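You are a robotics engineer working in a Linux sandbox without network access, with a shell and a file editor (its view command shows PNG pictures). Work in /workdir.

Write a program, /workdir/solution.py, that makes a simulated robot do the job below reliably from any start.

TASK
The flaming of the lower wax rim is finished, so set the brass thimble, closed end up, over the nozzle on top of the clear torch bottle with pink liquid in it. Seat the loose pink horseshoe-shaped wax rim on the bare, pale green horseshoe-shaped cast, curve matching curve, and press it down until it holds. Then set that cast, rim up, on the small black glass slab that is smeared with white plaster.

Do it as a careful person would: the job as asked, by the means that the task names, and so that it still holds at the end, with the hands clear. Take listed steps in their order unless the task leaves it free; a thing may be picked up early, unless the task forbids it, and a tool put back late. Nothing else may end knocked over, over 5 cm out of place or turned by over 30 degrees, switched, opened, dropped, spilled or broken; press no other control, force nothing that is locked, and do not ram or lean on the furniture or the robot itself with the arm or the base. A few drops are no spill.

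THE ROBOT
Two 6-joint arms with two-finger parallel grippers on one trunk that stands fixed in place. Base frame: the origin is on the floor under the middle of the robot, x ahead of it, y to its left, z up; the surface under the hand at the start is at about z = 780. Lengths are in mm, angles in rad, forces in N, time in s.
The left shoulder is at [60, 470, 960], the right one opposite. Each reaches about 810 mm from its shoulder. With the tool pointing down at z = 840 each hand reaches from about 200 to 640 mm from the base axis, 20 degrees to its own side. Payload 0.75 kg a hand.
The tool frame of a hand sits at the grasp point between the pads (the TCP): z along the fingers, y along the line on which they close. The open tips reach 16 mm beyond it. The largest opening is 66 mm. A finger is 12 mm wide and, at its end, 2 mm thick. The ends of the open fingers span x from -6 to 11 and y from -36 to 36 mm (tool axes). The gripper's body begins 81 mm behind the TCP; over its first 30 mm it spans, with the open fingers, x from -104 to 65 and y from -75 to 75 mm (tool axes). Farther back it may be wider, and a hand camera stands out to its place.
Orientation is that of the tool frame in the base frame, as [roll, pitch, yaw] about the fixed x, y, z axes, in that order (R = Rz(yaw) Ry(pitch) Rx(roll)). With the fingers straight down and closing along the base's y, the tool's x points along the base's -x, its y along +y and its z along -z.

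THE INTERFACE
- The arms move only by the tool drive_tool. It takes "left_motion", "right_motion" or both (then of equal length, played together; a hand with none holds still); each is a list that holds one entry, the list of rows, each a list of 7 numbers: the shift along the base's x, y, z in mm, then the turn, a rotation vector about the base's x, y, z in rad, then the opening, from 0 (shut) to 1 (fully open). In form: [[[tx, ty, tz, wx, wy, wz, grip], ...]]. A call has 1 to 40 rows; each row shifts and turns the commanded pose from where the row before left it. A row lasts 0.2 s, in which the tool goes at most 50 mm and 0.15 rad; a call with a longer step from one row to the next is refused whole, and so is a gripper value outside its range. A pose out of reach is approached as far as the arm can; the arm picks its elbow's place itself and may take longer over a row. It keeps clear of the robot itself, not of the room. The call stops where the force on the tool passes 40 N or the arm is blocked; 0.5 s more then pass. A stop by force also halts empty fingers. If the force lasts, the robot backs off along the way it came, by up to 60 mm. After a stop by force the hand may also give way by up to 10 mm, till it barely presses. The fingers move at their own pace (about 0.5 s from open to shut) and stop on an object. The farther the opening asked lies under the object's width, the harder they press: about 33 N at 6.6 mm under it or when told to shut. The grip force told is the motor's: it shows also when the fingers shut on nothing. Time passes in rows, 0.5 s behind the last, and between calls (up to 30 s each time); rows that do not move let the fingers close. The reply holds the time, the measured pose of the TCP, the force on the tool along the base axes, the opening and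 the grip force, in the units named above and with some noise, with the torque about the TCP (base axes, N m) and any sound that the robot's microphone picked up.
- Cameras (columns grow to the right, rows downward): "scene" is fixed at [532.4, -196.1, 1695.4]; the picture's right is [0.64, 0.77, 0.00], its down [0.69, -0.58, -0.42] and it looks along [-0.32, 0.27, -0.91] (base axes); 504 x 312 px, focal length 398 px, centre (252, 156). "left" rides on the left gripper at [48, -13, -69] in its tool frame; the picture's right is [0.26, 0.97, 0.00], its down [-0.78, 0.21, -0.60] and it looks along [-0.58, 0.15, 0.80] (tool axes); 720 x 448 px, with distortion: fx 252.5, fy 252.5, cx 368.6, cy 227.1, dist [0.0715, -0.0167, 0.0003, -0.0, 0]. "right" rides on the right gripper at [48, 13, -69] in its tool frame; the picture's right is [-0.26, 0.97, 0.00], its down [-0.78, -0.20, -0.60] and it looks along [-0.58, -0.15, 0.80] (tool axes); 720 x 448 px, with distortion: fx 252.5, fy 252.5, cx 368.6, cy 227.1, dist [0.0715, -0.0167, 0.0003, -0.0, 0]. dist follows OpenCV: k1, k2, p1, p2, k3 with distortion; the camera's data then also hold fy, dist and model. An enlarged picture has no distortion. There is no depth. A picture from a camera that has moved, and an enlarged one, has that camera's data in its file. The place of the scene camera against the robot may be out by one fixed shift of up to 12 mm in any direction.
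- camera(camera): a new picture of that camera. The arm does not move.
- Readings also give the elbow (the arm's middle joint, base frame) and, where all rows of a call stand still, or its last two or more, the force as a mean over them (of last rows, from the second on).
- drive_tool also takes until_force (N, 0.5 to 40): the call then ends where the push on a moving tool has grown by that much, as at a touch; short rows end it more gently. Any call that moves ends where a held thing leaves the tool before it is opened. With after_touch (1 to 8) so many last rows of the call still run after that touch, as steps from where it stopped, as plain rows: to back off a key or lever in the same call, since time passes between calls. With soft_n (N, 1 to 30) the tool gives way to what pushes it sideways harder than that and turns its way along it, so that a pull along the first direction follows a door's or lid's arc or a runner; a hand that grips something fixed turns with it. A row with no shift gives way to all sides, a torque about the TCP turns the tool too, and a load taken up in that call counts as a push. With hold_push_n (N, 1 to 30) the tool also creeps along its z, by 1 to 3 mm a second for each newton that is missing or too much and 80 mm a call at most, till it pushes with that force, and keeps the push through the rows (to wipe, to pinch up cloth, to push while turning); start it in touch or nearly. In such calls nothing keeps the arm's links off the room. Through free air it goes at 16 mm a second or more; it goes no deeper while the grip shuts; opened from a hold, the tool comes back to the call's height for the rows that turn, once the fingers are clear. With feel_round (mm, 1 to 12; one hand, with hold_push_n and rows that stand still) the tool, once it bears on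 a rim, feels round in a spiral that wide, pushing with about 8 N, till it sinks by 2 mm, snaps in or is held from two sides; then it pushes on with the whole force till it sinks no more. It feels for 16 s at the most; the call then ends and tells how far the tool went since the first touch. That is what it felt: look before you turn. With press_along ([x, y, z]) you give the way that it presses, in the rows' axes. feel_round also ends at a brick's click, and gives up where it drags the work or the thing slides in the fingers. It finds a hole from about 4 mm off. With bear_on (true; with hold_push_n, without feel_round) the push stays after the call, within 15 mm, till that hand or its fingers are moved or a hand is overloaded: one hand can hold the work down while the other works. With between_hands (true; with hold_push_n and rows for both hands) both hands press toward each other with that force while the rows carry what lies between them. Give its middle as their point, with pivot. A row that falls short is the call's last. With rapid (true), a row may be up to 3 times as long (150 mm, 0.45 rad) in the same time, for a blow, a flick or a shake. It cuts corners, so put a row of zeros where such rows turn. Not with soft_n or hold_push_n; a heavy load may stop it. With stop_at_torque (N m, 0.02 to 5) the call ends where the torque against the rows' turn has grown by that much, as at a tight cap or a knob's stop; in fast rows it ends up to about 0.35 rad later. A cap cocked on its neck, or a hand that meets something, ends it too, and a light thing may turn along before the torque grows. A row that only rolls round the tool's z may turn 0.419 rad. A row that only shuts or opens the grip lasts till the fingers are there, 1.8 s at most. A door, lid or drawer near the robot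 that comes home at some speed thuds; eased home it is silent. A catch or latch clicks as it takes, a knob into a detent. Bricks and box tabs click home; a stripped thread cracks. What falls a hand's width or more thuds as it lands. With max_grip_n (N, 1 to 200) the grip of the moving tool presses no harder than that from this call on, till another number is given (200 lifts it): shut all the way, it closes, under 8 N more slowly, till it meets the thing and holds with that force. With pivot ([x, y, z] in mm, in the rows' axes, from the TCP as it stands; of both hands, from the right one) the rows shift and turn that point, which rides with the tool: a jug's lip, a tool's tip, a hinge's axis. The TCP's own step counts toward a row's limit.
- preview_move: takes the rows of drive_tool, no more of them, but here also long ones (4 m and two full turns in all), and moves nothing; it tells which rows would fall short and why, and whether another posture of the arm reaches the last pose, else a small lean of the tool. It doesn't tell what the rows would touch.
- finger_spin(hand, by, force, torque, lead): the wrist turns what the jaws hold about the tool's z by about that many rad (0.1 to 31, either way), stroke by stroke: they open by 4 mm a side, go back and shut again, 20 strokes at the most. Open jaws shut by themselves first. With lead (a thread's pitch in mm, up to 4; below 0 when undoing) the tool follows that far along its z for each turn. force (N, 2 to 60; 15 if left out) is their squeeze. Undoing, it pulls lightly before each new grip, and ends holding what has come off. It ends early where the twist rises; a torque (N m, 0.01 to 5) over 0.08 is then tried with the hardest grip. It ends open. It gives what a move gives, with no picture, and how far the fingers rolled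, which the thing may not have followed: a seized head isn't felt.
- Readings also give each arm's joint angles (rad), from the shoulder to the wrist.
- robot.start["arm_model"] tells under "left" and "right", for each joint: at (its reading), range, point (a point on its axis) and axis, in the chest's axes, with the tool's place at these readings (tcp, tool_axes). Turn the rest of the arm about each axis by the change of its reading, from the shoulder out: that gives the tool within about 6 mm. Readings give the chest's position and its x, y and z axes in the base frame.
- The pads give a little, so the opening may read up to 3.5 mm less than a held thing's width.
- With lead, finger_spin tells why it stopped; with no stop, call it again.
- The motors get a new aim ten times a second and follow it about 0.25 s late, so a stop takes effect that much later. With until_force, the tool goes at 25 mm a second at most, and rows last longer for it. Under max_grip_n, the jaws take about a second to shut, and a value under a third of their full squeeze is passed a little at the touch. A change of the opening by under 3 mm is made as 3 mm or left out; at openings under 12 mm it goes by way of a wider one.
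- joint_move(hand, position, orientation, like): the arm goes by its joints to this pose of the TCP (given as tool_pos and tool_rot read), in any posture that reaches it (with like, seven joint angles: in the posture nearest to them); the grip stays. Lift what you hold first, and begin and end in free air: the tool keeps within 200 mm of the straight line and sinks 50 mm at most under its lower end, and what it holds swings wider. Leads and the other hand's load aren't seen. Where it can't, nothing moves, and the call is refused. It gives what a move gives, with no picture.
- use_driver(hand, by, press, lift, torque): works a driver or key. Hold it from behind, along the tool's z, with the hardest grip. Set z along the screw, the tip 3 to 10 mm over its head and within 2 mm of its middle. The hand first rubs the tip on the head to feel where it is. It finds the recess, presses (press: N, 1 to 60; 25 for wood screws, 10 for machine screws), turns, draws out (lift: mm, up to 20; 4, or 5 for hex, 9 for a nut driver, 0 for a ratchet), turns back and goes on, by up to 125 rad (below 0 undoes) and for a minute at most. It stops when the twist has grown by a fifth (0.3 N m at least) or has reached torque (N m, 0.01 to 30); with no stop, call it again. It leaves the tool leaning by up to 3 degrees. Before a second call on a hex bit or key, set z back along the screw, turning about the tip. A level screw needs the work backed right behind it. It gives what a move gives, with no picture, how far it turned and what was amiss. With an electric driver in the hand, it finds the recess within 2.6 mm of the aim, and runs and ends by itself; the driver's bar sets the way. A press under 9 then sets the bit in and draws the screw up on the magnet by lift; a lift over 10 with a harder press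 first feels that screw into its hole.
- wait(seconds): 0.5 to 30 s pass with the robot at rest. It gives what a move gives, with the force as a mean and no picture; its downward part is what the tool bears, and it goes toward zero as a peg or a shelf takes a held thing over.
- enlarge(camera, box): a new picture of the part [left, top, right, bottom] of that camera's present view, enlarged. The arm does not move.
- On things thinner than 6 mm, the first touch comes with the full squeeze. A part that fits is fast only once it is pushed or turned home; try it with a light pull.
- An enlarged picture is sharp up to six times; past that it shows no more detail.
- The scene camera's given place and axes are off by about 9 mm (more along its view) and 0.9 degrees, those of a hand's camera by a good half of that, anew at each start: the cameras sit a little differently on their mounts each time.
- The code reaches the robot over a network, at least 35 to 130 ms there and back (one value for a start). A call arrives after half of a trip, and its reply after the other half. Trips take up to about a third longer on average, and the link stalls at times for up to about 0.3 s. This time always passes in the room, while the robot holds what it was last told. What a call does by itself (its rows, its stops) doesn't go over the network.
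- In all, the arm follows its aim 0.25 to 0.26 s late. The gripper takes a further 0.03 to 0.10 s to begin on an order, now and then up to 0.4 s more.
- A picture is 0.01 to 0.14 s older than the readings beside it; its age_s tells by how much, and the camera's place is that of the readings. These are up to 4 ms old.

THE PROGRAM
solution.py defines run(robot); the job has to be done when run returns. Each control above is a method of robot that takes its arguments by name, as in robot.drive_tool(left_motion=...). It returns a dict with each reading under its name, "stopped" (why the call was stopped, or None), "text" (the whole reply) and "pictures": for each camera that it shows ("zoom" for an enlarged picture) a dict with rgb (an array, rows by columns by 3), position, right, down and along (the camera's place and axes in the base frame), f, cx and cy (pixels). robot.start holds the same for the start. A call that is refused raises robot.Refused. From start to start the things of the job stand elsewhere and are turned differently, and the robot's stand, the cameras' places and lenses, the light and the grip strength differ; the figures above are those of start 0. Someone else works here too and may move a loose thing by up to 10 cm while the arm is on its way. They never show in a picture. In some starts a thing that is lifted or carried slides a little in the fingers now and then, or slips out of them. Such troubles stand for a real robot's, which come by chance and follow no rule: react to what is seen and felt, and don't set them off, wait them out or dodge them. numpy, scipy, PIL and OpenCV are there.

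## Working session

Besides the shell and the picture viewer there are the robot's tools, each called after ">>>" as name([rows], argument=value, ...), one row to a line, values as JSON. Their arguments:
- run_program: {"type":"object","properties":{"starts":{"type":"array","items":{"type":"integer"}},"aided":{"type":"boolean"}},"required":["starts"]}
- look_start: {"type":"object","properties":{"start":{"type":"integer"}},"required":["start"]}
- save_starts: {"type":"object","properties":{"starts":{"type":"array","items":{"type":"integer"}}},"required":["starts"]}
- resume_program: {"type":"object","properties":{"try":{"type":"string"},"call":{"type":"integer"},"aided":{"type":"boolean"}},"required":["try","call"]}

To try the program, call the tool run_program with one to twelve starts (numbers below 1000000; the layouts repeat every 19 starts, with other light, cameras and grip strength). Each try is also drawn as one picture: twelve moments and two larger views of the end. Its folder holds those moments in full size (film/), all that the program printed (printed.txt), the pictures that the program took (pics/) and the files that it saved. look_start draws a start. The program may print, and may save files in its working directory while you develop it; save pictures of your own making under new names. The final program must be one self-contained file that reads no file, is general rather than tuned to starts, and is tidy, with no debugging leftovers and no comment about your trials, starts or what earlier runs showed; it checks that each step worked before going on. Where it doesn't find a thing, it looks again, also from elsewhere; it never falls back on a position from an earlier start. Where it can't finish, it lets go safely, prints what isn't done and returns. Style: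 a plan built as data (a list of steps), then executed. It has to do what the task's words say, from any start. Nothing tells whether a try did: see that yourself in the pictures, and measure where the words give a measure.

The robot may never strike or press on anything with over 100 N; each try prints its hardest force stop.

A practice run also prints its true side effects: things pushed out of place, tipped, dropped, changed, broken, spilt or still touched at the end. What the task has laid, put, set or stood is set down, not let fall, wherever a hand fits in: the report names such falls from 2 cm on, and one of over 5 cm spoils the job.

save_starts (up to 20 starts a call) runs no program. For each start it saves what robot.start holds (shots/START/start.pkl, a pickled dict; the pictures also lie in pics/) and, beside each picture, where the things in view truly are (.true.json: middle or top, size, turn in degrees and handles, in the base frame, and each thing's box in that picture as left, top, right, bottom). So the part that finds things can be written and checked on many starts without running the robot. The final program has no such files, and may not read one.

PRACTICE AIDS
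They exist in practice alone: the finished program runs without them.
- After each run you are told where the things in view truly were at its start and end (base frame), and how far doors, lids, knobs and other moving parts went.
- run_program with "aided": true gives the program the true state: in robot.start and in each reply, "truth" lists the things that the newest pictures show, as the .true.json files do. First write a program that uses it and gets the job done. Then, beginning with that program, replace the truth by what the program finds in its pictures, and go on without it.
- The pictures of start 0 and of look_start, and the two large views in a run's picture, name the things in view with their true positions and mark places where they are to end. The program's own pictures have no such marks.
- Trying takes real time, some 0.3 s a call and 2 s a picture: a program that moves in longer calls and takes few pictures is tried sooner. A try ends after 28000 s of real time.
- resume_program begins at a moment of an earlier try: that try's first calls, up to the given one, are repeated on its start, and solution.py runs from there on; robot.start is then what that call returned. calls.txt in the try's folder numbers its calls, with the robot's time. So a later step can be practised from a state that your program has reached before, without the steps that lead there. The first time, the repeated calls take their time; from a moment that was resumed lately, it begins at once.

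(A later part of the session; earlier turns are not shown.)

```bash
cd /workdir && cat src/a_head.py src/b_arm.py src/d_vision.py src/e_models.py
```

```text
import itertools
import math
import re
from collections import namedtuple

import cv2
import numpy as np
from scipy.linalg import block_diag
from scipy.spatial.transform import Rotation

UP = np.array([0.0, 0.0, 1.0])
TABLE = 780.0
FULL_OPENING = 66.0
DOWNWARD = np.diag([-1.0, 1.0, -1.0, 1.0])


# ------------------------------------------------------------------ geometry

def turn(vector):
    """Rotation matrix of a rotation vector."""
    return cv2.Rodrigues(np.asarray(vector, float))[0]


def turn_vector(matrix):
    return Rotation.from_matrix(matrix).as_rotvec()


def frame(position=(0, 0, 0), rotation=np.eye(3)):
    pose = np.eye(4)
    pose[:3, :3], pose[:3, 3] = rotation, position
    return pose


def upright(x, y, z, yaw=0.0):
    return frame((x, y, z), turn(UP * yaw))


def small(vector):
    """Pose of a shift and a rotation vector."""
    return frame(vector[:3], turn(vector[3:]))


def difference(pose):
    """Shift and rotation vector of a pose."""
    return np.r_[pose[:3, 3], turn_vector(pose[:3, :3])]


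def inverse(pose):
    return frame(-pose[:3, :3].T @ pose[:3, 3], pose[:3, :3].T)


def apply(pose, points):
    return np.asarray(points, float) @ pose[:3, :3].T + pose[:3, 3]


def twists(pose):
    """How small shifts and turns along a pose's own axes move everything that rides on it."""
    rotation = pose[:3, :3]
    return np.block([[rotation, np.cross(pose[:3, 3], rotation.T).T], [np.zeros((3, 3)), rotation]])


def raised(pose, height):
    return frame(UP * height) @ pose


def yaw_of(pose):
    return math.atan2(pose[1, 0] - pose[0, 1], pose[0, 0] + pose[1, 1])


def tilt_of(pose):
    return math.acos(np.clip(pose[2, 2], -1, 1))


def wrapped(angle):
    return (angle + math.pi) % (2 * math.pi) - math.pi


def unit(vector):
    return vector / np.linalg.norm(vector, axis=-1, keepdims=True)


def angle_about(axis, a, b):
    """The turn about the axis that takes a toward b."""
    return math.atan2(np.linalg.det([axis, a, b]), a @ b - (a @ axis) * (b @ axis))


def pointing(heading, lean=0.0):
    """Tool rotation whose camera faces the heading, the fingers leaning that way from straight down."""
    return turn(UP * heading) @ turn([0, -lean, 0]) @ DOWNWARD[:3, :3]


# ------------------------------------------------------------------ the arms

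class Kinematics:
    """One arm's six joints, the last three of which meet in the wrist."""

    JOINTS = [0, 1, 3, 4, 5, 6]

    def __init__(self, model, chest):
        self.rest = np.array(model["at"])[self.JOINTS]
        self.limits = np.array(model["range"])[self.JOINTS]
        self.points = np.array(model["point"])[self.JOINTS] + chest
        self.axes = unit(np.array(model["axis"])[self.JOINTS])
        rotation = Rotation.from_matrix(np.array(model["tool_axes"]).T).as_matrix()
        self.tool = frame(np.array(model["tcp"]) + chest, rotation)
        self.shoulder, self.elbow, self.wrist = self.points[[1, 2, 4]]
        self.links = np.linalg.norm([self.elbow - self.shoulder, self.wrist - self.elbow], axis=1)

    def chain(self, joints):
        """How each link has moved from its place in the model."""
        moved = [np.eye(4)]
        for axis, point, angle in zip(self.axes, self.points, joints - self.rest):
            rotation = turn(axis * angle)
            moved.append(moved[-1] @ frame(point - rotation @ point, rotation))
        return moved[1:]

    def forward(self, joints):
        return self.chain(joints)[-1] @ self.tool

    def twists(self, joints):
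        """How each joint moves everything that rides on the tool."""
        chain = self.chain(joints)
        axes = np.array([link[:3, :3] @ axis for link, axis in zip(chain, self.axes)])
        points = np.array([apply(link, point) for link, point in zip(chain, self.points)])
        return np.vstack([np.cross(points, axes).T, axes.T])

    def solve(self, pose):
        """Joint angles for a tool pose with the elbow up; None beyond the arm's length."""
        motion = pose @ inverse(self.tool)
        reach, first = apply(motion, self.wrist) - self.shoulder, self.wrist - self.shoulder
        upper, fore = self.links
        bend = [(v @ v - upper ** 2 - fore ** 2) / (2 * upper * fore) for v in (reach, first)]
        if abs(bend[0]) >= 1:
            return None
        a = self.axes
        q = np.zeros(6)
        q[0] = angle_about(a[0], first, reach)
        q[2] = math.acos(bend[0]) - math.acos(bend[1])
        bent = self.elbow - self.shoulder + turn(a[2] * q[2]) @ (self.wrist - self.elbow)
        q[1] = angle_about(a[1], bent, turn(-a[0] * q[0]) @ reach)
        rest = (turn(a[0] * q[0]) @ turn(a[1] * q[1]) @ turn(a[2] * q[2])).T @ motion[:3, :3]
        along = rest @ a[5]
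        offset = angle_about(a[4], a[3], a[5])
        q[4] = math.copysign(math.acos(np.clip(a[3] @ along, -1, 1)), offset) - offset
        q[3] = angle_about(a[3], turn(a[4] * q[4]) @ a[5], along)
        q[5] = angle_about(a[5], a[4], (turn(a[3] * q[3]) @ turn(a[4] * q[4])).T @ rest @ a[4])
        return wrapped(q + self.rest)


# ------------------------------------------------------------------ pictures and outlines

def told_place(data):
    """The pose of a picture's camera as the robot tells it."""
    axes = Rotation.from_matrix(np.column_stack([data["right"], data["down"], data["along"]]))
    return frame(data["position"], axes.as_matrix())


def sample(image, pixels, border=cv2.BORDER_REPLICATE):
    pixels = pixels.astype(np.float32)
    return cv2.remap(image, pixels[..., 0], pixels[..., 1], cv2.INTER_LINEAR, borderMode=border)


class Picture:
    """A picture, its colours held as logarithms of their ratio to the bench's grey."""

    def __init__(self, data, grey=np.ones(3)):
        rgb = cv2.GaussianBlur(data["rgb"].astype(np.float32), (0, 0), 0.8)
        self.colours = np.moveaxis(np.log((rgb + 8) / grey).astype(np.float32), 2, 0)
        self.size = np.array(rgb.shape[1::-1])
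        self.focal = np.array([data["f"], data.get("fy", data["f"])])
        self.centre = np.array([data["cx"], data["cy"]]) - 0.5
        self.bulge = np.array(data.get("dist", (0, 0)))[:2]

    def project(self, points):
        """Pixels of points given in the camera's frame."""
        slopes = points[..., :2] / np.maximum(points[..., 2:], 5.0)
        square = np.minimum((slopes ** 2).sum(-1, keepdims=True), 3.5)
        return slopes * (1 + self.bulge[0] * square + self.bulge[1] * square ** 2) * self.focal + self.centre

    def blank(self):
        return np.zeros(self.size[::-1], np.uint8)

    def shows(self, pixels, hidden):
        """Which of these pixels lie inside the picture and outside a mask."""
        return sample(1 - hidden, pixels[None], cv2.BORDER_CONSTANT)[0] > 0


class Chart:
    """A square grid on the xy plane of a pose, on which a camera's view can be laid out."""

    def __init__(self, plane, reach, step):
        self.plane, self.step, self.half = plane, step, int(reach / step)

    def blank(self):
        return np.zeros((2 * self.half + 1,) * 2, np.uint8)

    def points(self):
        line = np.arange(-self.half, self.half + 1) * self.step
        return apply(self.plane, np.stack(np.meshgrid(line, line, [0.0]), -1)[:, :, 0])

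    def project(self, points):
        """Grid places of points given in the camera's frame."""
        into = inverse(self.plane)
        eye, rays = into[:3, 3], points @ into[:3, :3].T
        return (eye[:2] - rays[:, :2] * eye[2] / np.minimum(rays[:, 2:], -0.25 * abs(eye[2]))) / self.step + self.half


class Solid:
    """A body of convex pieces: the stretches between neighbouring rings of some tubes."""

    def __init__(self, *tubes):
        self.tubes, self.points = tubes, np.vstack([tube.reshape(-1, 3) for tube in tubes])
        self.pieces, first = [], 0
        for count, around, _ in (tube.shape for tube in tubes):
            self.pieces += [first + np.arange(k * around, (k + 2) * around) for k in range(count - 1)]
            first += count * around

    def cover(self, picture, pose, mask):
        """Marks what it covers in a mask and gives each piece's hull; the pose is in the camera's frame."""
        pixels = np.clip(picture.project(apply(pose, self.points)), -9000, 9000).astype(np.float32)
        hulls = [piece[cv2.convexHull(pixels[piece], returnPoints=False)[:, 0]] for piece in self.pieces]
        for hull in hulls:
            cv2.fillConvexPoly(mask, np.round(pixels[hull] * 8).astype(np.int32), 1, shift=3)
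        return hulls

    def outline(self, picture, pose, hidden):
        """Points on its visible outline, their outward normals in the picture and the length each stands for.

        What it covers is added to the mask of hidden pixels.
        """
        edges = np.vstack([np.column_stack([hull, np.roll(hull, -1)]) for hull in self.cover(picture, pose, hidden)])
        ends = picture.project(apply(pose, self.points))[edges]
        way = ends[:, 1] - ends[:, 0]
        lengths = np.linalg.norm(way, axis=1) * max(pose[2, 3], 20.0) / picture.focal[0]
        counts = np.clip(np.ceil(lengths / 1.5), 1, 60).astype(int)
        edge = np.repeat(np.arange(len(edges)), counts)
        share = ((np.arange(len(edge)) - (counts.cumsum() - counts)[edge] + 0.5) / counts[edge])[:, None]
        points = self.points[edges[edge, 0]] * (1 - share) + self.points[edges[edge, 1]] * share
        normals = unit(way[edge, ::-1] * [1, -1] + 1e-9)
        pixels = picture.project(apply(pose, points))
        seen = picture.shows(pixels + 2.5 * normals, hidden) & ((pixels > 3) & (pixels < picture.size - 4)).all(1)
        return points[seen], normals[seen], (lengths / counts)[edge][seen]


def find_edges(tone, pixels, normals, reach):
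    """How far along each normal the tone falls most steeply, and by how much it falls there."""
    steps = np.arange(-reach - 3, reach + 4)
    profile = sample(tone, pixels[:, None] + normals[:, None] * steps[:, None])
    fall = profile[:, :-4] + profile[:, 1:-3] - profile[:, 3:-1] - profile[:, 4:]
    best = 1 + (fall * (1 - 0.4 * (steps[2:-2] / reach) ** 2))[:, 1:-1].argmax(1)
    before, peak, after = (fall[np.arange(len(fall)), best + k] for k in (-1, 0, 1))
    bend = np.minimum(before - 2 * peak + after, -1e-9)
    return steps[2:-2][best] + np.clip(0.5 * (before - after) / bend, -1, 1), peak / 2


# ------------------------------------------------------------------ what the things look like

def lathe(profile, sides=32):
    """Rings of a turned shape from its (radius, height) pairs."""
    angles = np.linspace(0, 2 * math.pi, sides, endpoint=False)
    return np.array([np.column_stack([r * np.cos(angles), r * np.sin(angles), np.full(sides, z)]) for r, z in profile])


def horseshoe(curve, stations, section, widths=1.0, heights=1.0):
    """Rings of a section (outward, up) swept along an arch that opens toward y."""
    s, section = np.asarray(stations), np.asarray(section, float)
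    x1, x3, y0, y2, y4 = curve
    middle = np.column_stack([x1 * s + x3 * s ** 3, y0 + y2 * s ** 2 + y4 * s ** 4, 0 * s])
    outward = unit(np.column_stack([2 * y2 * s + 4 * y4 * s ** 3, -x1 - 3 * x3 * s ** 2, 0 * s]))
    return middle[:, None] + outward[:, None] * (widths * section[:, 0])[..., None] + UP * (heights * section[:, 1])[..., None]


def stroke(x0, y0, x1, y1, radius):
    """Rings of a smear on the slab."""
    return lathe([(radius, 5.0)] * 2, 8) + np.array([[(x0, y0, 0)], [(x1, y1, 0)]])


def fingers(width):
    """The two fingers at an opening, pointing down, the camera toward -x."""
    tip = np.array([(1.7, -0.2, -16.4), (-8.6, -0.1, -16.4), (-8.0, 1.4, -16.4), (4.5, 1.6, -16.4)])
    higher = np.array([(12.0, 2.5, 14.0), (-17.0, 3.7, 14.0), (-14.4, 13.5, 14.0), (19.7, 15.2, 14.0)])
    finger = tip + np.linspace(0, 2, 7)[:, None, None] * (higher - tip) + [0, width / 2, 0]
    return Model([Part(Solid(finger, finger * [1, -1, 1]), charcoal)], None, 0.0, 0.2, None)


def brass(red, green, blue):
    return 0.9 * (red + green) - 1.8 * blue - 4.0 * np.maximum(red - green - 0.24, 0)


def cream(red, green, blue):
    return 1.5 * (red + green) - 2.6 * blue


def pink(red, green, blue):
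    """Capped, so that the rim's see-through edge counts as much as its wax."""
    return np.minimum(1.9 * red - 1.5 * green, 0.9)


def mint(red, green, blue):
    return 3.0 * green - 2.2 * red


def blush(red, green, blue):
    return 3.0 * red - 1.6 * green


def white(red, green, blue):
    return 1.5 * np.minimum(red, blue)


def black(red, green, blue):
    return 0.2 - 0.5 * (red + green)


def charcoal(red, green, blue):
    """Linear in brightness, so that the shadows on a finger count for less than its outline."""
    return 1.7 * (1 - np.exp(0.5 * (red + green)))


# A part's tone is about 1 on it and 0 on the bench. Parts are listed from the top down.
# The cue is the tone by which a thing is sought, the level the height at which it is matched, the slack how far
# its outline may be off the model, and the turn step the angle between the headings tried (none for a round thing).
Part = namedtuple("Part", "solid tone")
Model = namedtuple("Model", "parts cue level slack turn_step cup", defaults=[None])

# A cup's outline is the same either way round. This is its own frame, mouth at the origin, in the model's frame,
# and the model and the turn that hold if its ends prove to be the other way round.
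Cup = namedtuple("Cup", "frame reverse turn")

THIMBLE = Model([Part(Solid(lathe([(14.45, 0), (14.45, 33.2), (13.7, 34)])), brass)], brass, 22.0, 0.3, None,
                Cup(np.eye(4), "upturned thimble", math.pi / 2))

TORCH = Model([Part(Solid(lathe([(8.2, 132), (7.9, 135.4), (4.3, 137), (4.3, 148), (3.2, 151), (2.2, 152.7)])), black),
               Part(Solid(lathe([(16.7, 116), (16.05, 130), (15, 131.8)])), cream),
               Part(Solid(lathe([(24, 0), (26.7, 4.4), (27.1, 35), (27.2, 65), (27, 89), (23.3, 104), (15, 112)])), blush)],
              blush, 115.0, 0.4, None)

RIM_CURVE = (31.31, -7.61, -17.05, 49.56, -7.08)
RIM_STATIONS = np.linspace(-1, 1, 21)
RIM_WAX = [(9.55, 1.2), (5.0, 14.2), (5.2, 18.4), (3.8, 20.6), (-3.8, 20.9), (-6.0, 19.2), (-6.85, 14.3), (-6.2, 5.0)]
RIM_SADDLE = [(9.55, 1.0), (6.05, 5.4), (3.0, 6.9), (-2.5, 6.95), (-6.9, 5.85), (-10.2, 0.0)]
RIM = Model([Part(Solid(horseshoe(RIM_CURVE, 0.94 * RIM_STATIONS, RIM_WAX),
                        horseshoe(RIM_CURVE, RIM_STATIONS, RIM_SADDLE, 1.0, 1 + 0.48 * RIM_STATIONS[:, None] ** 2)), pink)],
            pink, 12.0, 0.3, 12)

CAST_CURVE = (29.01, -5.16, -20.19, 34.97, 9.06)
CAST_BASE = np.array([(8.3, -0.3), (11.1, 4.5), (12.9, 9.0), (11.9, 11.2), (5.15, 14.8),
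                      (-5.2, 14.7), (-11.2, 12.0), (-12.5, 9.0), (-10.9, 4.0), (-8.4, 0.0)])
CAST_RIDGE = [(6.1, 15.0), (6.5, 16.8), (1.8, 20.7), (-1.9, 21.0), (-5.0, 18.8), (-6.0, 15.0)]
CAST_WIDTHS = np.where(CAST_BASE[:, :1] > 0,
                       [52, 94, 101, 101, 107, 97, 98, 94, 98, 94, 103, 108, 110, 99, 97, 96, 103, 106, 100, 98, 98, 102, 98, 85, 45],
                       [54, 88, 94, 99, 96, 98, 100, 105, 109, 106, 100, 101, 100, 100, 100, 105, 108, 103, 103, 93, 93, 95, 100, 89, 52]).T / 100
CAST = Model([Part(Solid(horseshoe(CAST_CURVE, np.r_[-1.1, -1.03, RIM_STATIONS, 1.03, 1.1], CAST_BASE, CAST_WIDTHS,
                                   np.r_[0.71, np.ones(23), 0.71][:, None]),
                         horseshoe(CAST_CURVE, 0.95 * RIM_STATIONS, CAST_RIDGE)), mint)], mint, 11.0, 0.35, 12)

SLAB_SIZE = np.array([125.0, 95.0, 5.0])
LUMP_RING = np.array([(-23, -8, 0), (-19, 8, 0), (-7, 14, 0), (12, 13, 0), (24, 1, 0), (10, -12, 0), (-6, -14, 0), (-20, -11, 0)])
LUMP = np.array([LUMP_RING + (34, 25, 5), LUMP_RING + (34, 25, 8), 0.7 * LUMP_RING + (34, 25, 14)])
SMEARS = [(-48, -44, -41, -46, 2.3), (-47, -4, -34, -12, 3), (-46, 1, -33, 3.5, 2.3), (-52.5, 22.5, -48, 24, 2.8),
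          (-44, 26, -44, 34.5, 2.2), (-42, 30, -35.5, 30, 2.7), (-32, 16.5, -26, 10.5, 2.8), (-20.5, 42, -16, 43, 4.3),
          (-1, 13, 6, 15, 3.7), (4, -33.5, 1, -29, 2.2), (3, -11, 16, -9, 3.3), (19.5, -19, 28, 2, 4),
          (14.5, -44.5, 22, -45, 3.5), (33, -42, 38, -41, 2.8), (47, -29, 42, -21, 2.7), (42, -21, 44, -15, 2.5),
          (51, -8, 55, -7, 3.2)]
SLAB = Model([Part(Solid(LUMP), white), Part(Solid(*[stroke(*smear) for smear in SMEARS]), white)], white, 6.0, 1.0, 5)

BENCH = Model([], None, 0.0, 0.0, None)


def moved(model, pose):
    return model._replace(parts=[Part(Solid(*[apply(pose, tube) for tube in part.solid.tubes]), part.tone) for part in model.parts])


def tumbled(model, cup, **changes):
    """The model of a cup that lies otherwise than upright."""
    return moved(model, cup.frame)._replace(cup=cup, **changes)


def joined(top, seat, bottom):
    """The model of one thing sitting fast on another, in the frame of the lower one."""
    return bottom._replace(parts=moved(top, seat).parts + bottom.parts, level=bottom.level + seat[2, 3] / 2,
                           cue=lambda *colours: np.maximum(top.cue(*colours), bottom.cue(*colours)))


def all_points(model):
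    return np.vstack([part.solid.points for part in model.parts])


def bulk(model):
    """Points about 7 mm apart all over a model."""
    rings = [part.solid.points[piece].reshape(2, -1, 3) for part in model.parts for piece in part.solid.pieces]
    points = np.vstack([np.zeros((0, 3))] + [np.linspace(low, high, 6).reshape(-1, 3) for low, high in rings])
    return points[np.unique(np.round(points / 7), axis=0, return_index=True)[1]]


# ------------------------------------------------------------------ finding a model in a picture

def likeness(picture, tone):
    return np.clip(tone(*picture.colours), -0.3, 1.2)


def patches(picture, hidden, model, plane, allowed, count):
    """The places on a plane where the model's colour stands out most, in the camera's frame."""
    chart = Chart(plane, 480.0, 3.0)
    points = chart.points()
    pixels = picture.project(points)
    seen = sample(1 - hidden, pixels, cv2.BORDER_CONSTANT) * (points[..., 2] > 20)
    colour = sample(likeness(picture, model.cue), pixels)
    near, far = (cv2.GaussianBlur(colour * seen, (0, 0), size) / (cv2.GaussianBlur(seen.astype(np.float32), (0, 0), size) + 0.1)
                 for size in (4.0, 14.0))
    strength = (near - far) * allowed(points)
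    peaks = (strength == cv2.dilate(strength, np.ones((17, 17), np.uint8))) & (strength > 0.08)
    return points[peaks][np.argsort(-strength[peaks])[:count]]


def match(picture, hidden, model, trials, reach):
    """Slides trial poses over the picture; gives the best contrast between inside and surround, and its pose."""
    plane = trials[0] @ frame(UP * model.level)
    radius = np.abs(Chart(plane, 0, 1.0).project(np.vstack([apply(trial, all_points(model)) for trial in trials]))).max()
    step = min(radius, 90.0) / 40
    near = Chart(plane, min(radius, 90.0) + 8, step)
    wide = Chart(plane, near.half * step + reach, step)
    pixels = picture.project(wide.points())
    seen = sample(1 - hidden, pixels, cv2.BORDER_CONSTANT).astype(np.float32)
    colours = [sample(likeness(picture, part.tone), pixels) * seen for part in model.parts]

    def mean(colour, region):
        region = (region / max(region.sum(), 1)).astype(np.float32)
        share = cv2.matchTemplate(seen, region, cv2.TM_CCORR)
        return cv2.matchTemplate(colour, region, cv2.TM_CCORR) / np.maximum(share, 0.02), np.clip(share / 0.5, 0, 1)

    best = (-1.0, trials[0])
    for trial in trials:
        covered, contrast = near.blank(), 0.0
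        for part, colour in zip(model.parts, colours):
            above = covered.copy()
            part.solid.cover(near, trial, covered)
            inside = covered - above
            surround = cv2.dilate(inside, np.ones((9, 9), np.uint8)) * (1 - covered)
            (own, share), (other, around) = mean(colour, inside), mean(colour, surround)
            contrast = contrast + (own - other) * np.minimum(share, around) / len(model.parts)
        _, score, _, place = cv2.minMaxLoc(contrast)
        if score > best[0]:
            shift = np.r_[np.array(place) - (wide.half - near.half), 0] * step
            best = (score, frame(plane[:3, :3] @ shift) @ trial)
    return best


def wrong_way_round(picture, pose):
    """Whether the thimble's near end is even where it should show a lip round a shaded hollow, or the reverse."""
    mouth_is_near = inverse(pose)[2, 3] < 17
    rings = lathe([(radius, 0 if mouth_is_near else 34) for radius in (3, 5, 7, 9, 11, 13.2, 13.8)])
    light = sample(picture.colours[0], picture.project(apply(pose, rings)))
    unevenness = np.ptp(np.percentile(light[:5], (10, 90))) + np.median(light[5:].max(0) - light[4])
    LOG("ends", mouth_is_near, unevenness)
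    return (unevenness > 0.54) != mouth_is_near


# A pose in the camera's frame, the weighted equations (root @ step = pull) that the edges give for a step
# from it, the share of the visible outline that lies on edges, and the length of that outline.
Fit = namedtuple("Fit", "pose root pull agreement length")


def trace(picture, hidden, model, pose, guess, spread, reaches=(5.0, 3.5, 2.0, 1.2, 1.2)):
    """Draws the model's outline onto the picture's edges, held toward a guess with the given covariance."""
    tones = [part.tone(*picture.colours) for part in model.parts]
    firmness, step = np.linalg.inv(spread), np.zeros(6)
    for reach in reaches:
        pose = pose @ small(step)
        covered, rows = hidden.copy(), [np.zeros((0, 11))]
        for part, tone in zip(model.parts, tones):
            points, normals, lengths = part.solid.outline(picture, pose, covered)
            if len(points):
                seen = apply(pose, points)
                scale = seen[:, 2] / picture.focal[0]
                span = int(np.clip(max(reach, 3 * model.slack) / np.median(scale), 3, 40))
                offsets, falls = find_edges(tone, picture.project(seen), normals, span)
                push = np.column_stack([normals, -(normals * seen[:, :2]).sum(1) / seen[:, 2]]) @ pose[:3, :3]
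                rows.append(np.column_stack([push, np.cross(points, push), np.ones(len(points)), offsets * scale,
                                             np.maximum(model.slack, 0.5 * scale), lengths, falls > 0.12]))
        rows = np.vstack(rows)
        slopes, (misses, slack, lengths, sharp) = rows[:, :7], rows[:, 7:].T
        weights = sharp * lengths / 12 / slack ** 2 / (1 + (misses / np.maximum(1.3 * slack, 0.3 * reach)) ** 2)
        normal, right = slopes.T @ (slopes * weights[:, None]), slopes.T @ (weights * misses)
        # Blur makes an outline a little wider or narrower all round; that amount is solved for and dropped.
        swell = normal[:6, 6] / (normal[6, 6] + (np.mean(slack) if len(rows) else 1.0) ** -2)
        normal, right = normal[:6, :6] - np.outer(swell, normal[6, :6]), right[:6] - swell * right[6]
        step = np.linalg.solve(normal + firmness, right + firmness @ difference(inverse(pose) @ guess))
    root = np.linalg.cholesky(normal + 1e-6 * np.eye(6)).T
    agreement = (sharp * lengths * (np.abs(misses) < 2.5 * slack)).sum() / max(lengths.sum(), 1.0)
    return Fit(pose, root, np.linalg.solve(root.T, right), agreement, lengths.sum())
```

```bash
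cd /workdir && cat src/f_survey.py src/g_hand.py src/i_room.py
```

```text
# ------------------------------------------------------------------ where things and hands truly are

class Unknown:
    """A pose known only roughly: a first guess, and how far off that may be along and about the given axes."""

    def __init__(self, guess, spread, axes=np.eye(4)):
        self.guess = self.pose = guess
        self.spread = twists(axes) * spread

    def miss(self):
        return difference(inverse(self.guess) @ self.pose)

    def nudge(self, step):
        self.pose = self.pose @ small(step)

    def after(self, pose):
        pose = pose @ self.pose
        return pose, {self: twists(pose)}


class JointErrors:
    """How far an arm's joints stand from their readings."""

    spread = np.diag([0.015, 0.011, 0.016, 0.04, 0.033, 0.045])

    def __init__(self):
        self.angles = np.zeros(6)

    def miss(self):
        return self.angles

    def nudge(self, step):
        self.angles = self.angles + step


class Posture(namedtuple("Posture", "kinematics errors joints")):
    """An arm at given joint readings."""

    def after(self, _):
        joints = self.joints + self.errors.angles
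        return self.kinematics.forward(joints), {self.errors: self.kinematics.twists(joints)}


def follow_chain(chain):
    """The pose at the end of a chain of postures and unknowns, and how each unknown moves it."""
    pose, effects = np.eye(4), {}
    for link in chain:
        pose, effect = link.after(pose)
        effects.update(effect)
    return pose, effects


def relation(camera, thing):
    """The pose of one chain's end as seen from another's, and how each unknown changes it."""
    (eye, moves_eye), (pose, moves_thing) = follow_chain(camera), follow_chain(thing)
    into = twists(inverse(pose))
    effects = {unknown: into @ (moves_thing.get(unknown, 0) - moves_eye.get(unknown, 0)) for unknown in {**moves_eye, **moves_thing}}
    return inverse(eye) @ pose, effects


class Survey:
    """Finds the unknowns that agree best with all the outlines fitted so far."""

    def __init__(self):
        self.sightings, self.slots, self.covariance = [], {}, np.zeros((0, 0))

    def indices(self, unknowns):
        return np.array([self.slots[unknown] + k for unknown in unknowns for k in range(6)], int)

    def expect(self, camera, thing):
        """The pose in which a camera should see a thing, and its covariance."""
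        pose, effects = relation(camera, thing)
        known = [unknown for unknown in effects if unknown in self.slots]
        slopes, at = np.hstack([np.zeros((6, 0))] + [effects[unknown] for unknown in known]), self.indices(known)
        fresh = [effect @ unknown.spread for unknown, effect in effects.items() if unknown not in self.slots]
        return pose, slopes @ self.covariance[np.ix_(at, at)] @ slopes.T + sum(part @ part.T for part in fresh) + 1e-8 * np.eye(6)

    def surprise(self, camera, thing, fit):
        """How many standard deviations a fit lies from what was expected."""
        pose, spread = self.expect(camera, thing)
        miss = fit.pull - fit.root @ difference(inverse(fit.pose) @ pose)
        return math.sqrt(miss @ np.linalg.solve(np.eye(6) + fit.root @ spread @ fit.root.T, miss))

    def add(self, camera, thing, fit):
        self.sightings.append((camera, thing, fit))
        for unknown in relation(camera, thing)[1]:
            self.slots.setdefault(unknown, 6 * len(self.slots))
        for _ in range(4):
            if self.improve() < 0.3:
                break

    def improve(self):
        """One least-squares step, in which sightings that disagree count for less; gives its size."""
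        normal = block_diag(*[np.linalg.inv(unknown.spread @ unknown.spread.T) for unknown in self.slots])
        right = -normal @ np.concatenate([unknown.miss() for unknown in self.slots])
        for number, (camera, thing, fit) in enumerate(self.sightings, 1):
            pose, effects = relation(camera, thing)
            slopes, at = fit.root @ np.hstack(list(effects.values())), self.indices(effects)
            miss = fit.pull - fit.root @ difference(inverse(fit.pose) @ pose)
            weight = 1.0 if number == len(self.sightings) else 1 / (1 + miss @ miss / 36)
            normal[np.ix_(at, at)] += weight * slopes.T @ slopes
            right[at] += weight * slopes.T @ miss
        self.covariance = np.linalg.inv(normal)
        step = self.covariance @ right
        for unknown, slot in self.slots.items():
            unknown.nudge(step[slot:slot + 6])
        return np.abs(step.reshape(-1, 6) * [1, 1, 1, 50, 50, 50]).max()


# ------------------------------------------------------------------ driving a hand

# How far a pose may be off: mm along, then rad about, its axes.
STANCE = (0.5, 0.5, 0.4, 0.003, 0.003, 0.002)
MOUNT = (2.8, 3.3, 6.2, 0.006, 0.006, 0.007)
SCENE_MOUNT = (6.0, 6.0, 11.0, 0.011, 0.011, 0.013)
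FINGER_FIT = (0.3, 0.3, 0.3, 0.004, 0.004, 0.004)
RESTING = (100.0, 100.0, 0.3, 0.004, 0.004, 1.0)
FALLEN = (100.0, 100.0, 5.0, 0.12, 0.12, 1.0)
GRIPPED = (3.0, 0.8, 3.0, 0.03, 0.15, 0.05)
SET_DOWN = (4.0, 4.0, 3.0, 0.08, 0.08, 0.1)
JOINED = (0.7, 0.7, 0.7, 0.015, 0.015, 0.02)


class Trouble(Exception):
    """Something went otherwise than planned; its weight tells how much patience that takes."""

    def __init__(self, message, weight=1):
        super().__init__(message)
        self.weight = weight


class Ear:
    """Remembers the last sound of a push fit: a snap as it goes home, a pop as it comes apart."""

    def __init__(self):
        self.last = None

    def listen(self, reply):
        heard = " ".join(line for line in reply["text"].splitlines() if line.startswith("heard"))
        self.last = [self.last, *re.findall("snap|pop", heard)][-1]


class Hand:
    """One arm: where it truly is, and how to drive it through the dead band that friction gives each joint."""

    DEAD_BAND = np.array([0.003, 0.017, 0.0085, 0.002, 0.0045, 0.0035])
    SAG = np.array([0.003, -0.004, 0.0, -0.004, -0.016, 0.002])
    STIFFNESS = np.array([150.0, 170.0, 170.0, 50.0, 50.0, 50.0]) * 1000
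    LIFT = np.array([0, -1 / 450, 0, 0, 0, 0])
    MAX_SHIFT, MAX_TURN, MAX_ROWS = 45.0, 0.14, 40

    def __init__(self, robot, side, ear):
        self.robot, self.side, self.ear, self.sign = robot, side, ear, 1 if side == "left" else -1
        self.kinematics = Kinematics(robot.start["arm_model"][side], np.array(robot.start["chest position"]))
        self.read(robot.start)
        self.aim, self.bias, self.sense = self.told.copy(), np.zeros(6), np.zeros(6)
        if tilt_of(self.told @ DOWNWARD) < 0.03:
            self.aim[:3, :3], self.bias = pointing(yaw_of(self.told @ DOWNWARD)), -self.SAG
        self.band, self.grip, self.opening, self.load = self.DEAD_BAND.copy(), 1.0, FULL_OPENING, None
        self.errors, self.stance, self.stance_joints = JointErrors(), Unknown(np.eye(4), STANCE), self.joints

    def read(self, reply):
        self.reply = reply
        rotation = Rotation.from_euler("xyz", reply[self.side + "_tool_rot"]).as_matrix()
        self.told = frame(reply[self.side + "_tool_pos"], rotation)
        self.width, self.squeeze = reply[self.side + "_grip_width"], reply[self.side + "_finger_force"]
        coarse = np.array(reply[self.side + "_joint angles"])[Kinematics.JOINTS]
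        fine = self.kinematics.solve(self.told)
        self.joints = fine if fine is not None and np.abs(fine - coarse).max() < 0.006 else coarse

    def chain(self):
        return [Posture(self.kinematics, self.errors, self.joints), self.stance]

    @property
    def pose(self):
        return follow_chain(self.chain())[0]

    def pose_at(self, joints):
        return self.kinematics.forward(joints + self.errors.angles) @ self.stance.pose

    def joints_for(self, pose):
        joints = self.kinematics.solve(pose @ inverse(self.stance.pose))
        return None if joints is None else joints - self.errors.angles

    def new_stance(self):
        """Allows for a small error of its own in each posture from which a picture is taken."""
        if np.abs(self.joints - self.stance_joints).max() > 0.001:
            self.stance, self.stance_joints = Unknown(np.eye(4), STANCE), self.joints

    def send(self, commands, **options):
        """Plays commanded joint angles, one set to a row; tells whether the arm went through them all."""
        rows, last = [], self.aim
        for aim in map(self.kinematics.forward, commands):
            shift, spin = aim[:3, 3] - last[:3, 3], turn_vector(aim[:3, :3] @ last[:3, :3].T)
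            count = int(max(np.linalg.norm(shift) / self.MAX_SHIFT, np.linalg.norm(spin) / self.MAX_TURN)) + 1
            rows += [[float(v) for v in np.r_[shift / count, spin / count, self.grip]]] * count
            last = aim
        for first in range(0, len(rows), self.MAX_ROWS):
            self.read(self.robot.drive_tool(**{self.side + "_motion": [rows[first:first + self.MAX_ROWS]]}, **options))
            self.ear.listen(self.reply)
            if self.reply["stopped"] or "out of reach" in self.reply["text"]:
                LOG("STOP", self.reply["stopped"], self.told[:3, 3])
                self.aim, self.bias, self.sense = self.told, np.zeros(6), np.zeros(6)
                return False
        self.aim = last
        return True

    def follow(self, path, touching=False):
        """Takes the joints through a path, and learns from where they end unless the hand may touch something."""
        start, commands = self.joints, []
        for last, joints in zip([start] + path, path):
            self.sense = np.where(np.abs(joints - last) > 0.0008, np.sign(joints - last), self.sense)
            commands.append(joints - self.bias + self.sense * self.band)
        if not self.send(commands):
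            raise Trouble(self.reply["stopped"] or f"the {self.side} arm fell short")
        miss = self.joints - path[-1]
        LOG("follow", self.side, len(path), (self.joints - start) * 1000, miss * 1000, (self.told - self.kinematics.forward(path[-1]))[:3, 3])
        if not touching:
            far = np.abs(self.joints - start).max() > 0.25
            self.bias = self.bias + (1.0 if far else 0.45) * miss
            self.band = np.maximum(self.band - (0.0 if far else 0.06) * self.sense * miss, 0)

    def line(self, goal, stride):
        """Joint angles along the straight way to a pose."""
        start = self.pose
        shift, spin = goal[:3, 3] - start[:3, 3], turn_vector(goal[:3, :3] @ start[:3, :3].T)
        count = int(max(np.linalg.norm(shift) / stride, np.linalg.norm(spin) / 0.1)) + 1
        path = [self.joints_for(frame(start[:3, 3] + shift * share, turn(spin * share) @ start[:3, :3]))
                for share in np.arange(1, count + 1) / count]
        if any(joints is None for joints in path):
            raise Trouble(f"the {self.side} arm cannot reach that far")
        return path

    def glide(self, goal, stride=10.0, touching=False):
        self.follow(self.line(goal, stride), touching)

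    def swing(self, start, goal, stride=30.0):
        """Joint angles between two postures, easing in and out; the shoulder keeps the tool from dipping or arching."""
        first, last = (self.kinematics.forward(joints)[:3, 3] for joints in (start, goal))
        count = int(1.4 * max(np.linalg.norm(last - first) / stride, np.abs(goal - start).max() / 0.13)) + 2
        path = []
        for share in (1 - np.cos(np.linspace(0, math.pi, count + 1)[1:])) / 2:
            joints = start + (goal - start) * share
            dip = first + (last - first) * share - self.kinematics.forward(joints)[:3, 3]
            path.append(joints + dip[2] * self.LIFT)
        return path

    def lower(self, goal):
        """Comes down to a pose and aims a little past it, so that what the hand holds comes to rest."""
        self.glide(goal, 4.0, touching=True)
        LOG("touch", 0, (self.pose - goal)[:3, 3], self.reply[self.side + "_wrist_force"])
        self.send([self.line(raised(goal, -2.8), math.inf)[-1] - self.bias + self.sense * self.band] * 2)
        LOG("touch", 3, (self.pose - goal)[:3, 3], self.reply[self.side + "_wrist_force"])

    def press(self, point, forces):
        """Bears straight down on a point with ever more of the forces until there is a snap, then eases off."""
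        leverage = self.kinematics.twists(self.joints).T @ np.r_[-UP, np.cross(point, -UP)] / self.STIFFNESS
        rest, last, self.sense, before = self.joints - self.bias, 0.0, np.zeros(6), self.pose

        def ramp(start, end):
            return self.send([rest + force * leverage + self.band * np.tanh(2 * force * leverage / self.band)
                              for force in np.r_[np.linspace(start, end, 5)[1:], end]])

        for force in forces:
            if self.ear.last == "snap":
                break
            if not ramp(last, force):
                return
            last = force
            LOG("press", force, (self.pose - before)[:3, 3], self.reply[self.side + "_wrist_force"], self.width, self.squeeze)
        ramp(last, 0.0)

    def move_fingers(self, grip, force, done):
        """Moves the fingers while the arm rests."""
        self.grip, self.sense, rest = grip, np.zeros(6), self.joints - self.bias
        for _ in range(6):
            self.send([rest] * 4, max_grip_n=force)
            if done():
                break

    def open(self, opening=None):
        """Opens the fingers so far, or as far as they were before they shut."""
        self.opening = opening or self.opening
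        if abs(self.width - self.opening) > 3 or self.grip == 0:
            self.move_fingers(self.opening / FULL_OPENING, 200, lambda: abs(self.width - self.opening) < 3)

    def shut(self, width, force):
        """Shuts the fingers with a force on something of about that width."""
        self.load = (width, force)
        self.move_fingers(0.0, force, lambda: self.squeeze > 0.6 * force or self.width < 0.6 * width)

    def holding(self):
        """Whether the shut fingers have their load; if they have gone slack on it, they are shut again first."""
        width, force = self.load
        if self.squeeze < 0.3 * force and self.width > 0.6 * width:
            self.shut(width, force)
        return self.squeeze > 0.3 * force and 0.6 * width < self.width < width + 8


# ------------------------------------------------------------------ keeping clear of things

class Room:
    """What one hand, with whatever it holds, has to keep clear of."""

    # Boxes in the tool frame: the gripper's body, wrist, drive and camera, and a finger from its inner face outward.
    GRIPPER = np.array([[(-28, -76, -110), (28, 76, -62)], [(-36, -36, -230), (36, 36, -110)],
                        [(-110, -30, -132), (-30, 30, -81)], [(28, -25, -90), (67, 25, -58)]], float)
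    FINGER = np.array([[(-10, 0, 0), (13, 9, 16)], [(-21, 0, -16), (18, 16, 0)], [(-26, 0, -28), (21, 22, -16)],
                       [(-30, 0, -40), (24, 27, -28)], [(-30, 0, -62), (28, 30, -40)]], float)
    CORNERS = np.array([[(k >> axis) & 1 for axis in range(3)] for k in range(8)])
    STAND = np.array([(x, y, z, 8.0) for x, z in ((165, 852), (165, 810), (130, 852)) for y in range(-590, 591, 30)])
    FOREARM = 45.0

    def __init__(self, hand, width, things, other_hands=()):
        self.hand = hand
        finger = self.FINGER + [0, width / 2, 0]
        boxes, balls = [self.GRIPPER, finger, finger * [1, -1, 1]], [self.STAND, *map(self.balls_round, other_hands)]
        self.body, *tips = [np.where(self.CORNERS[:, None], part[:, 1], part[:, 0]).reshape(-1, 3) for part in boxes]
        for thing in things:
            if thing.rides_on(hand):
                points = apply(inverse(hand.pose) @ thing.pose, thing.bulk)
                tips.append(points)
                boxes.append([(part.min(0), part.max(0)) for part in np.array_split(points[np.argsort(points[:, 0])], 5)])
            elif thing.place:
                balls.append(np.column_stack([apply(thing.pose, thing.bulk), np.full(len(thing.bulk), 2.0)]))
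        self.low, self.high = np.sort(np.vstack(boxes), axis=1).swapaxes(0, 1)
        self.balls, self.all_over = np.vstack(balls), np.vstack([self.body, *tips])

    @staticmethod
    def forearm(hand, joints):
        link = hand.kinematics.chain(joints)[2]
        return apply(link, [hand.kinematics.elbow, hand.kinematics.wrist])

    def balls_round(self, hand):
        along = [(0, 0, -20, 65), (-20, 0, -100, 100), (0, 0, -180, 55)]
        gripper = [(*apply(hand.pose, ball[:3]), ball[3]) for ball in along]
        return np.array(gripper + [(*point, 55) for point in np.linspace(*self.forearm(hand, hand.joints), 6)])

    def clearance(self, joints, at_work=False):
        """The least gap in a posture; at work, the fingers and their load may come down to the bench."""
        pose = self.hand.pose_at(joints)
        near = self.balls[np.linalg.norm(self.balls[:, :3] - apply(pose, UP * -90), axis=1) < self.balls[:, 3] + 210]
        points = apply(inverse(pose), near[:, :3])[:, None]
        gaps = np.linalg.norm(np.maximum(np.maximum(self.low - points, points - self.high), 0), axis=2) - near[:, 3:]
        elbow, wrist = self.forearm(self.hand, joints)
        share = np.clip((self.balls[:, :3] - elbow) @ (wrist - elbow) / self.hand.kinematics.links[1] ** 2, 0, 1)
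        arm = np.linalg.norm(self.balls[:, :3] - elbow - np.outer(share, wrist - elbow), axis=1) - self.balls[:, 3]
        lowest = apply(pose, self.body if at_work else self.all_over)[:, 2].min()
        return min(gaps.min(initial=100.0), arm.min() - self.FOREARM, lowest - TABLE)

    def strain(self, joints):
        """How awkward a posture is."""
        if joints is None or joints[2] < 0.55 or joints[4] < 0.22:
            return math.inf
        spare = np.minimum(joints - self.hand.kinematics.limits[:, 0], self.hand.kinematics.limits[:, 1] - joints)
        if spare.min() < 0.1:
            return math.inf
        return (6 * max(1.2 - joints[2], 0) ** 2 + 8 * max(0.65 - joints[4], 0) ** 2 + 0.4 * joints[3] ** 2
                + 0.03 * joints[5] ** 2 + 8 * (np.maximum(0.4 - spare, 0) ** 2).sum())

    def cost(self, pose, bound=math.inf, rise=0.0):
        """How awkward and how tight it is to work at a pose and at some height above it."""
        postures = [self.hand.joints_for(raised(pose, height)) for height in {0.0, rise}]
        strain = max(map(self.strain, postures))
        if strain >= bound:
            return math.inf
        gap = min(self.clearance(joints, at_work=True) for joints in postures)
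        return strain + (max(35 - gap, 0) / 15) ** 2 if gap > 7 else math.inf

    def lifted(self, joints, height):
        """A posture that much higher: straight above if the arm reaches there, else swung up from the shoulder."""
        above = self.hand.joints_for(raised(self.hand.pose_at(joints), height))
        return above if self.strain(above) < math.inf else joints + height * self.hand.LIFT

    def route(self, goal):
        """The lowest way to a posture that keeps clear of everything."""
        hand, start = self.hand, self.hand.joints
        heights = [hand.pose_at(joints)[2, 3] for joints in (start, goal)]
        ends = [(hand.pose_at(joints)[:3, 3], self.clearance(joints)) for joints in (start, goal)]
        best = (-math.inf, None)
        for level in (0, *np.arange(min(heights) + 20, 1120, 20)):
            stops = [start] + [self.lifted(joints, level - height) for joints, height in zip((start, goal), heights) if level > height + 5] + [goal]
            spare = math.inf
            for joints in (joints for leg in zip(stops, stops[1:]) for joints in hand.swing(*leg, 20.0)):
                place = hand.pose_at(joints)[:3, 3]
                wanted = min(25.0, *(gap - 2 + 0.2 * np.linalg.norm((place - end)[:2]) for end, gap in ends))
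                spare = min(spare, self.clearance(joints) - wanted)
                if spare < best[0]:
                    break
            if spare > best[0]:
                best = (spare, stops)
            if spare >= 0:
                break
        LOG("route", hand.side, level, best[0], ends[0][1], ends[1][1])
        if best[0] < -12:
            raise Trouble(f"the {hand.side} hand has no free way")
        return [joints for leg in zip(best[1], best[1][1:]) for joints in hand.swing(*leg)]
```

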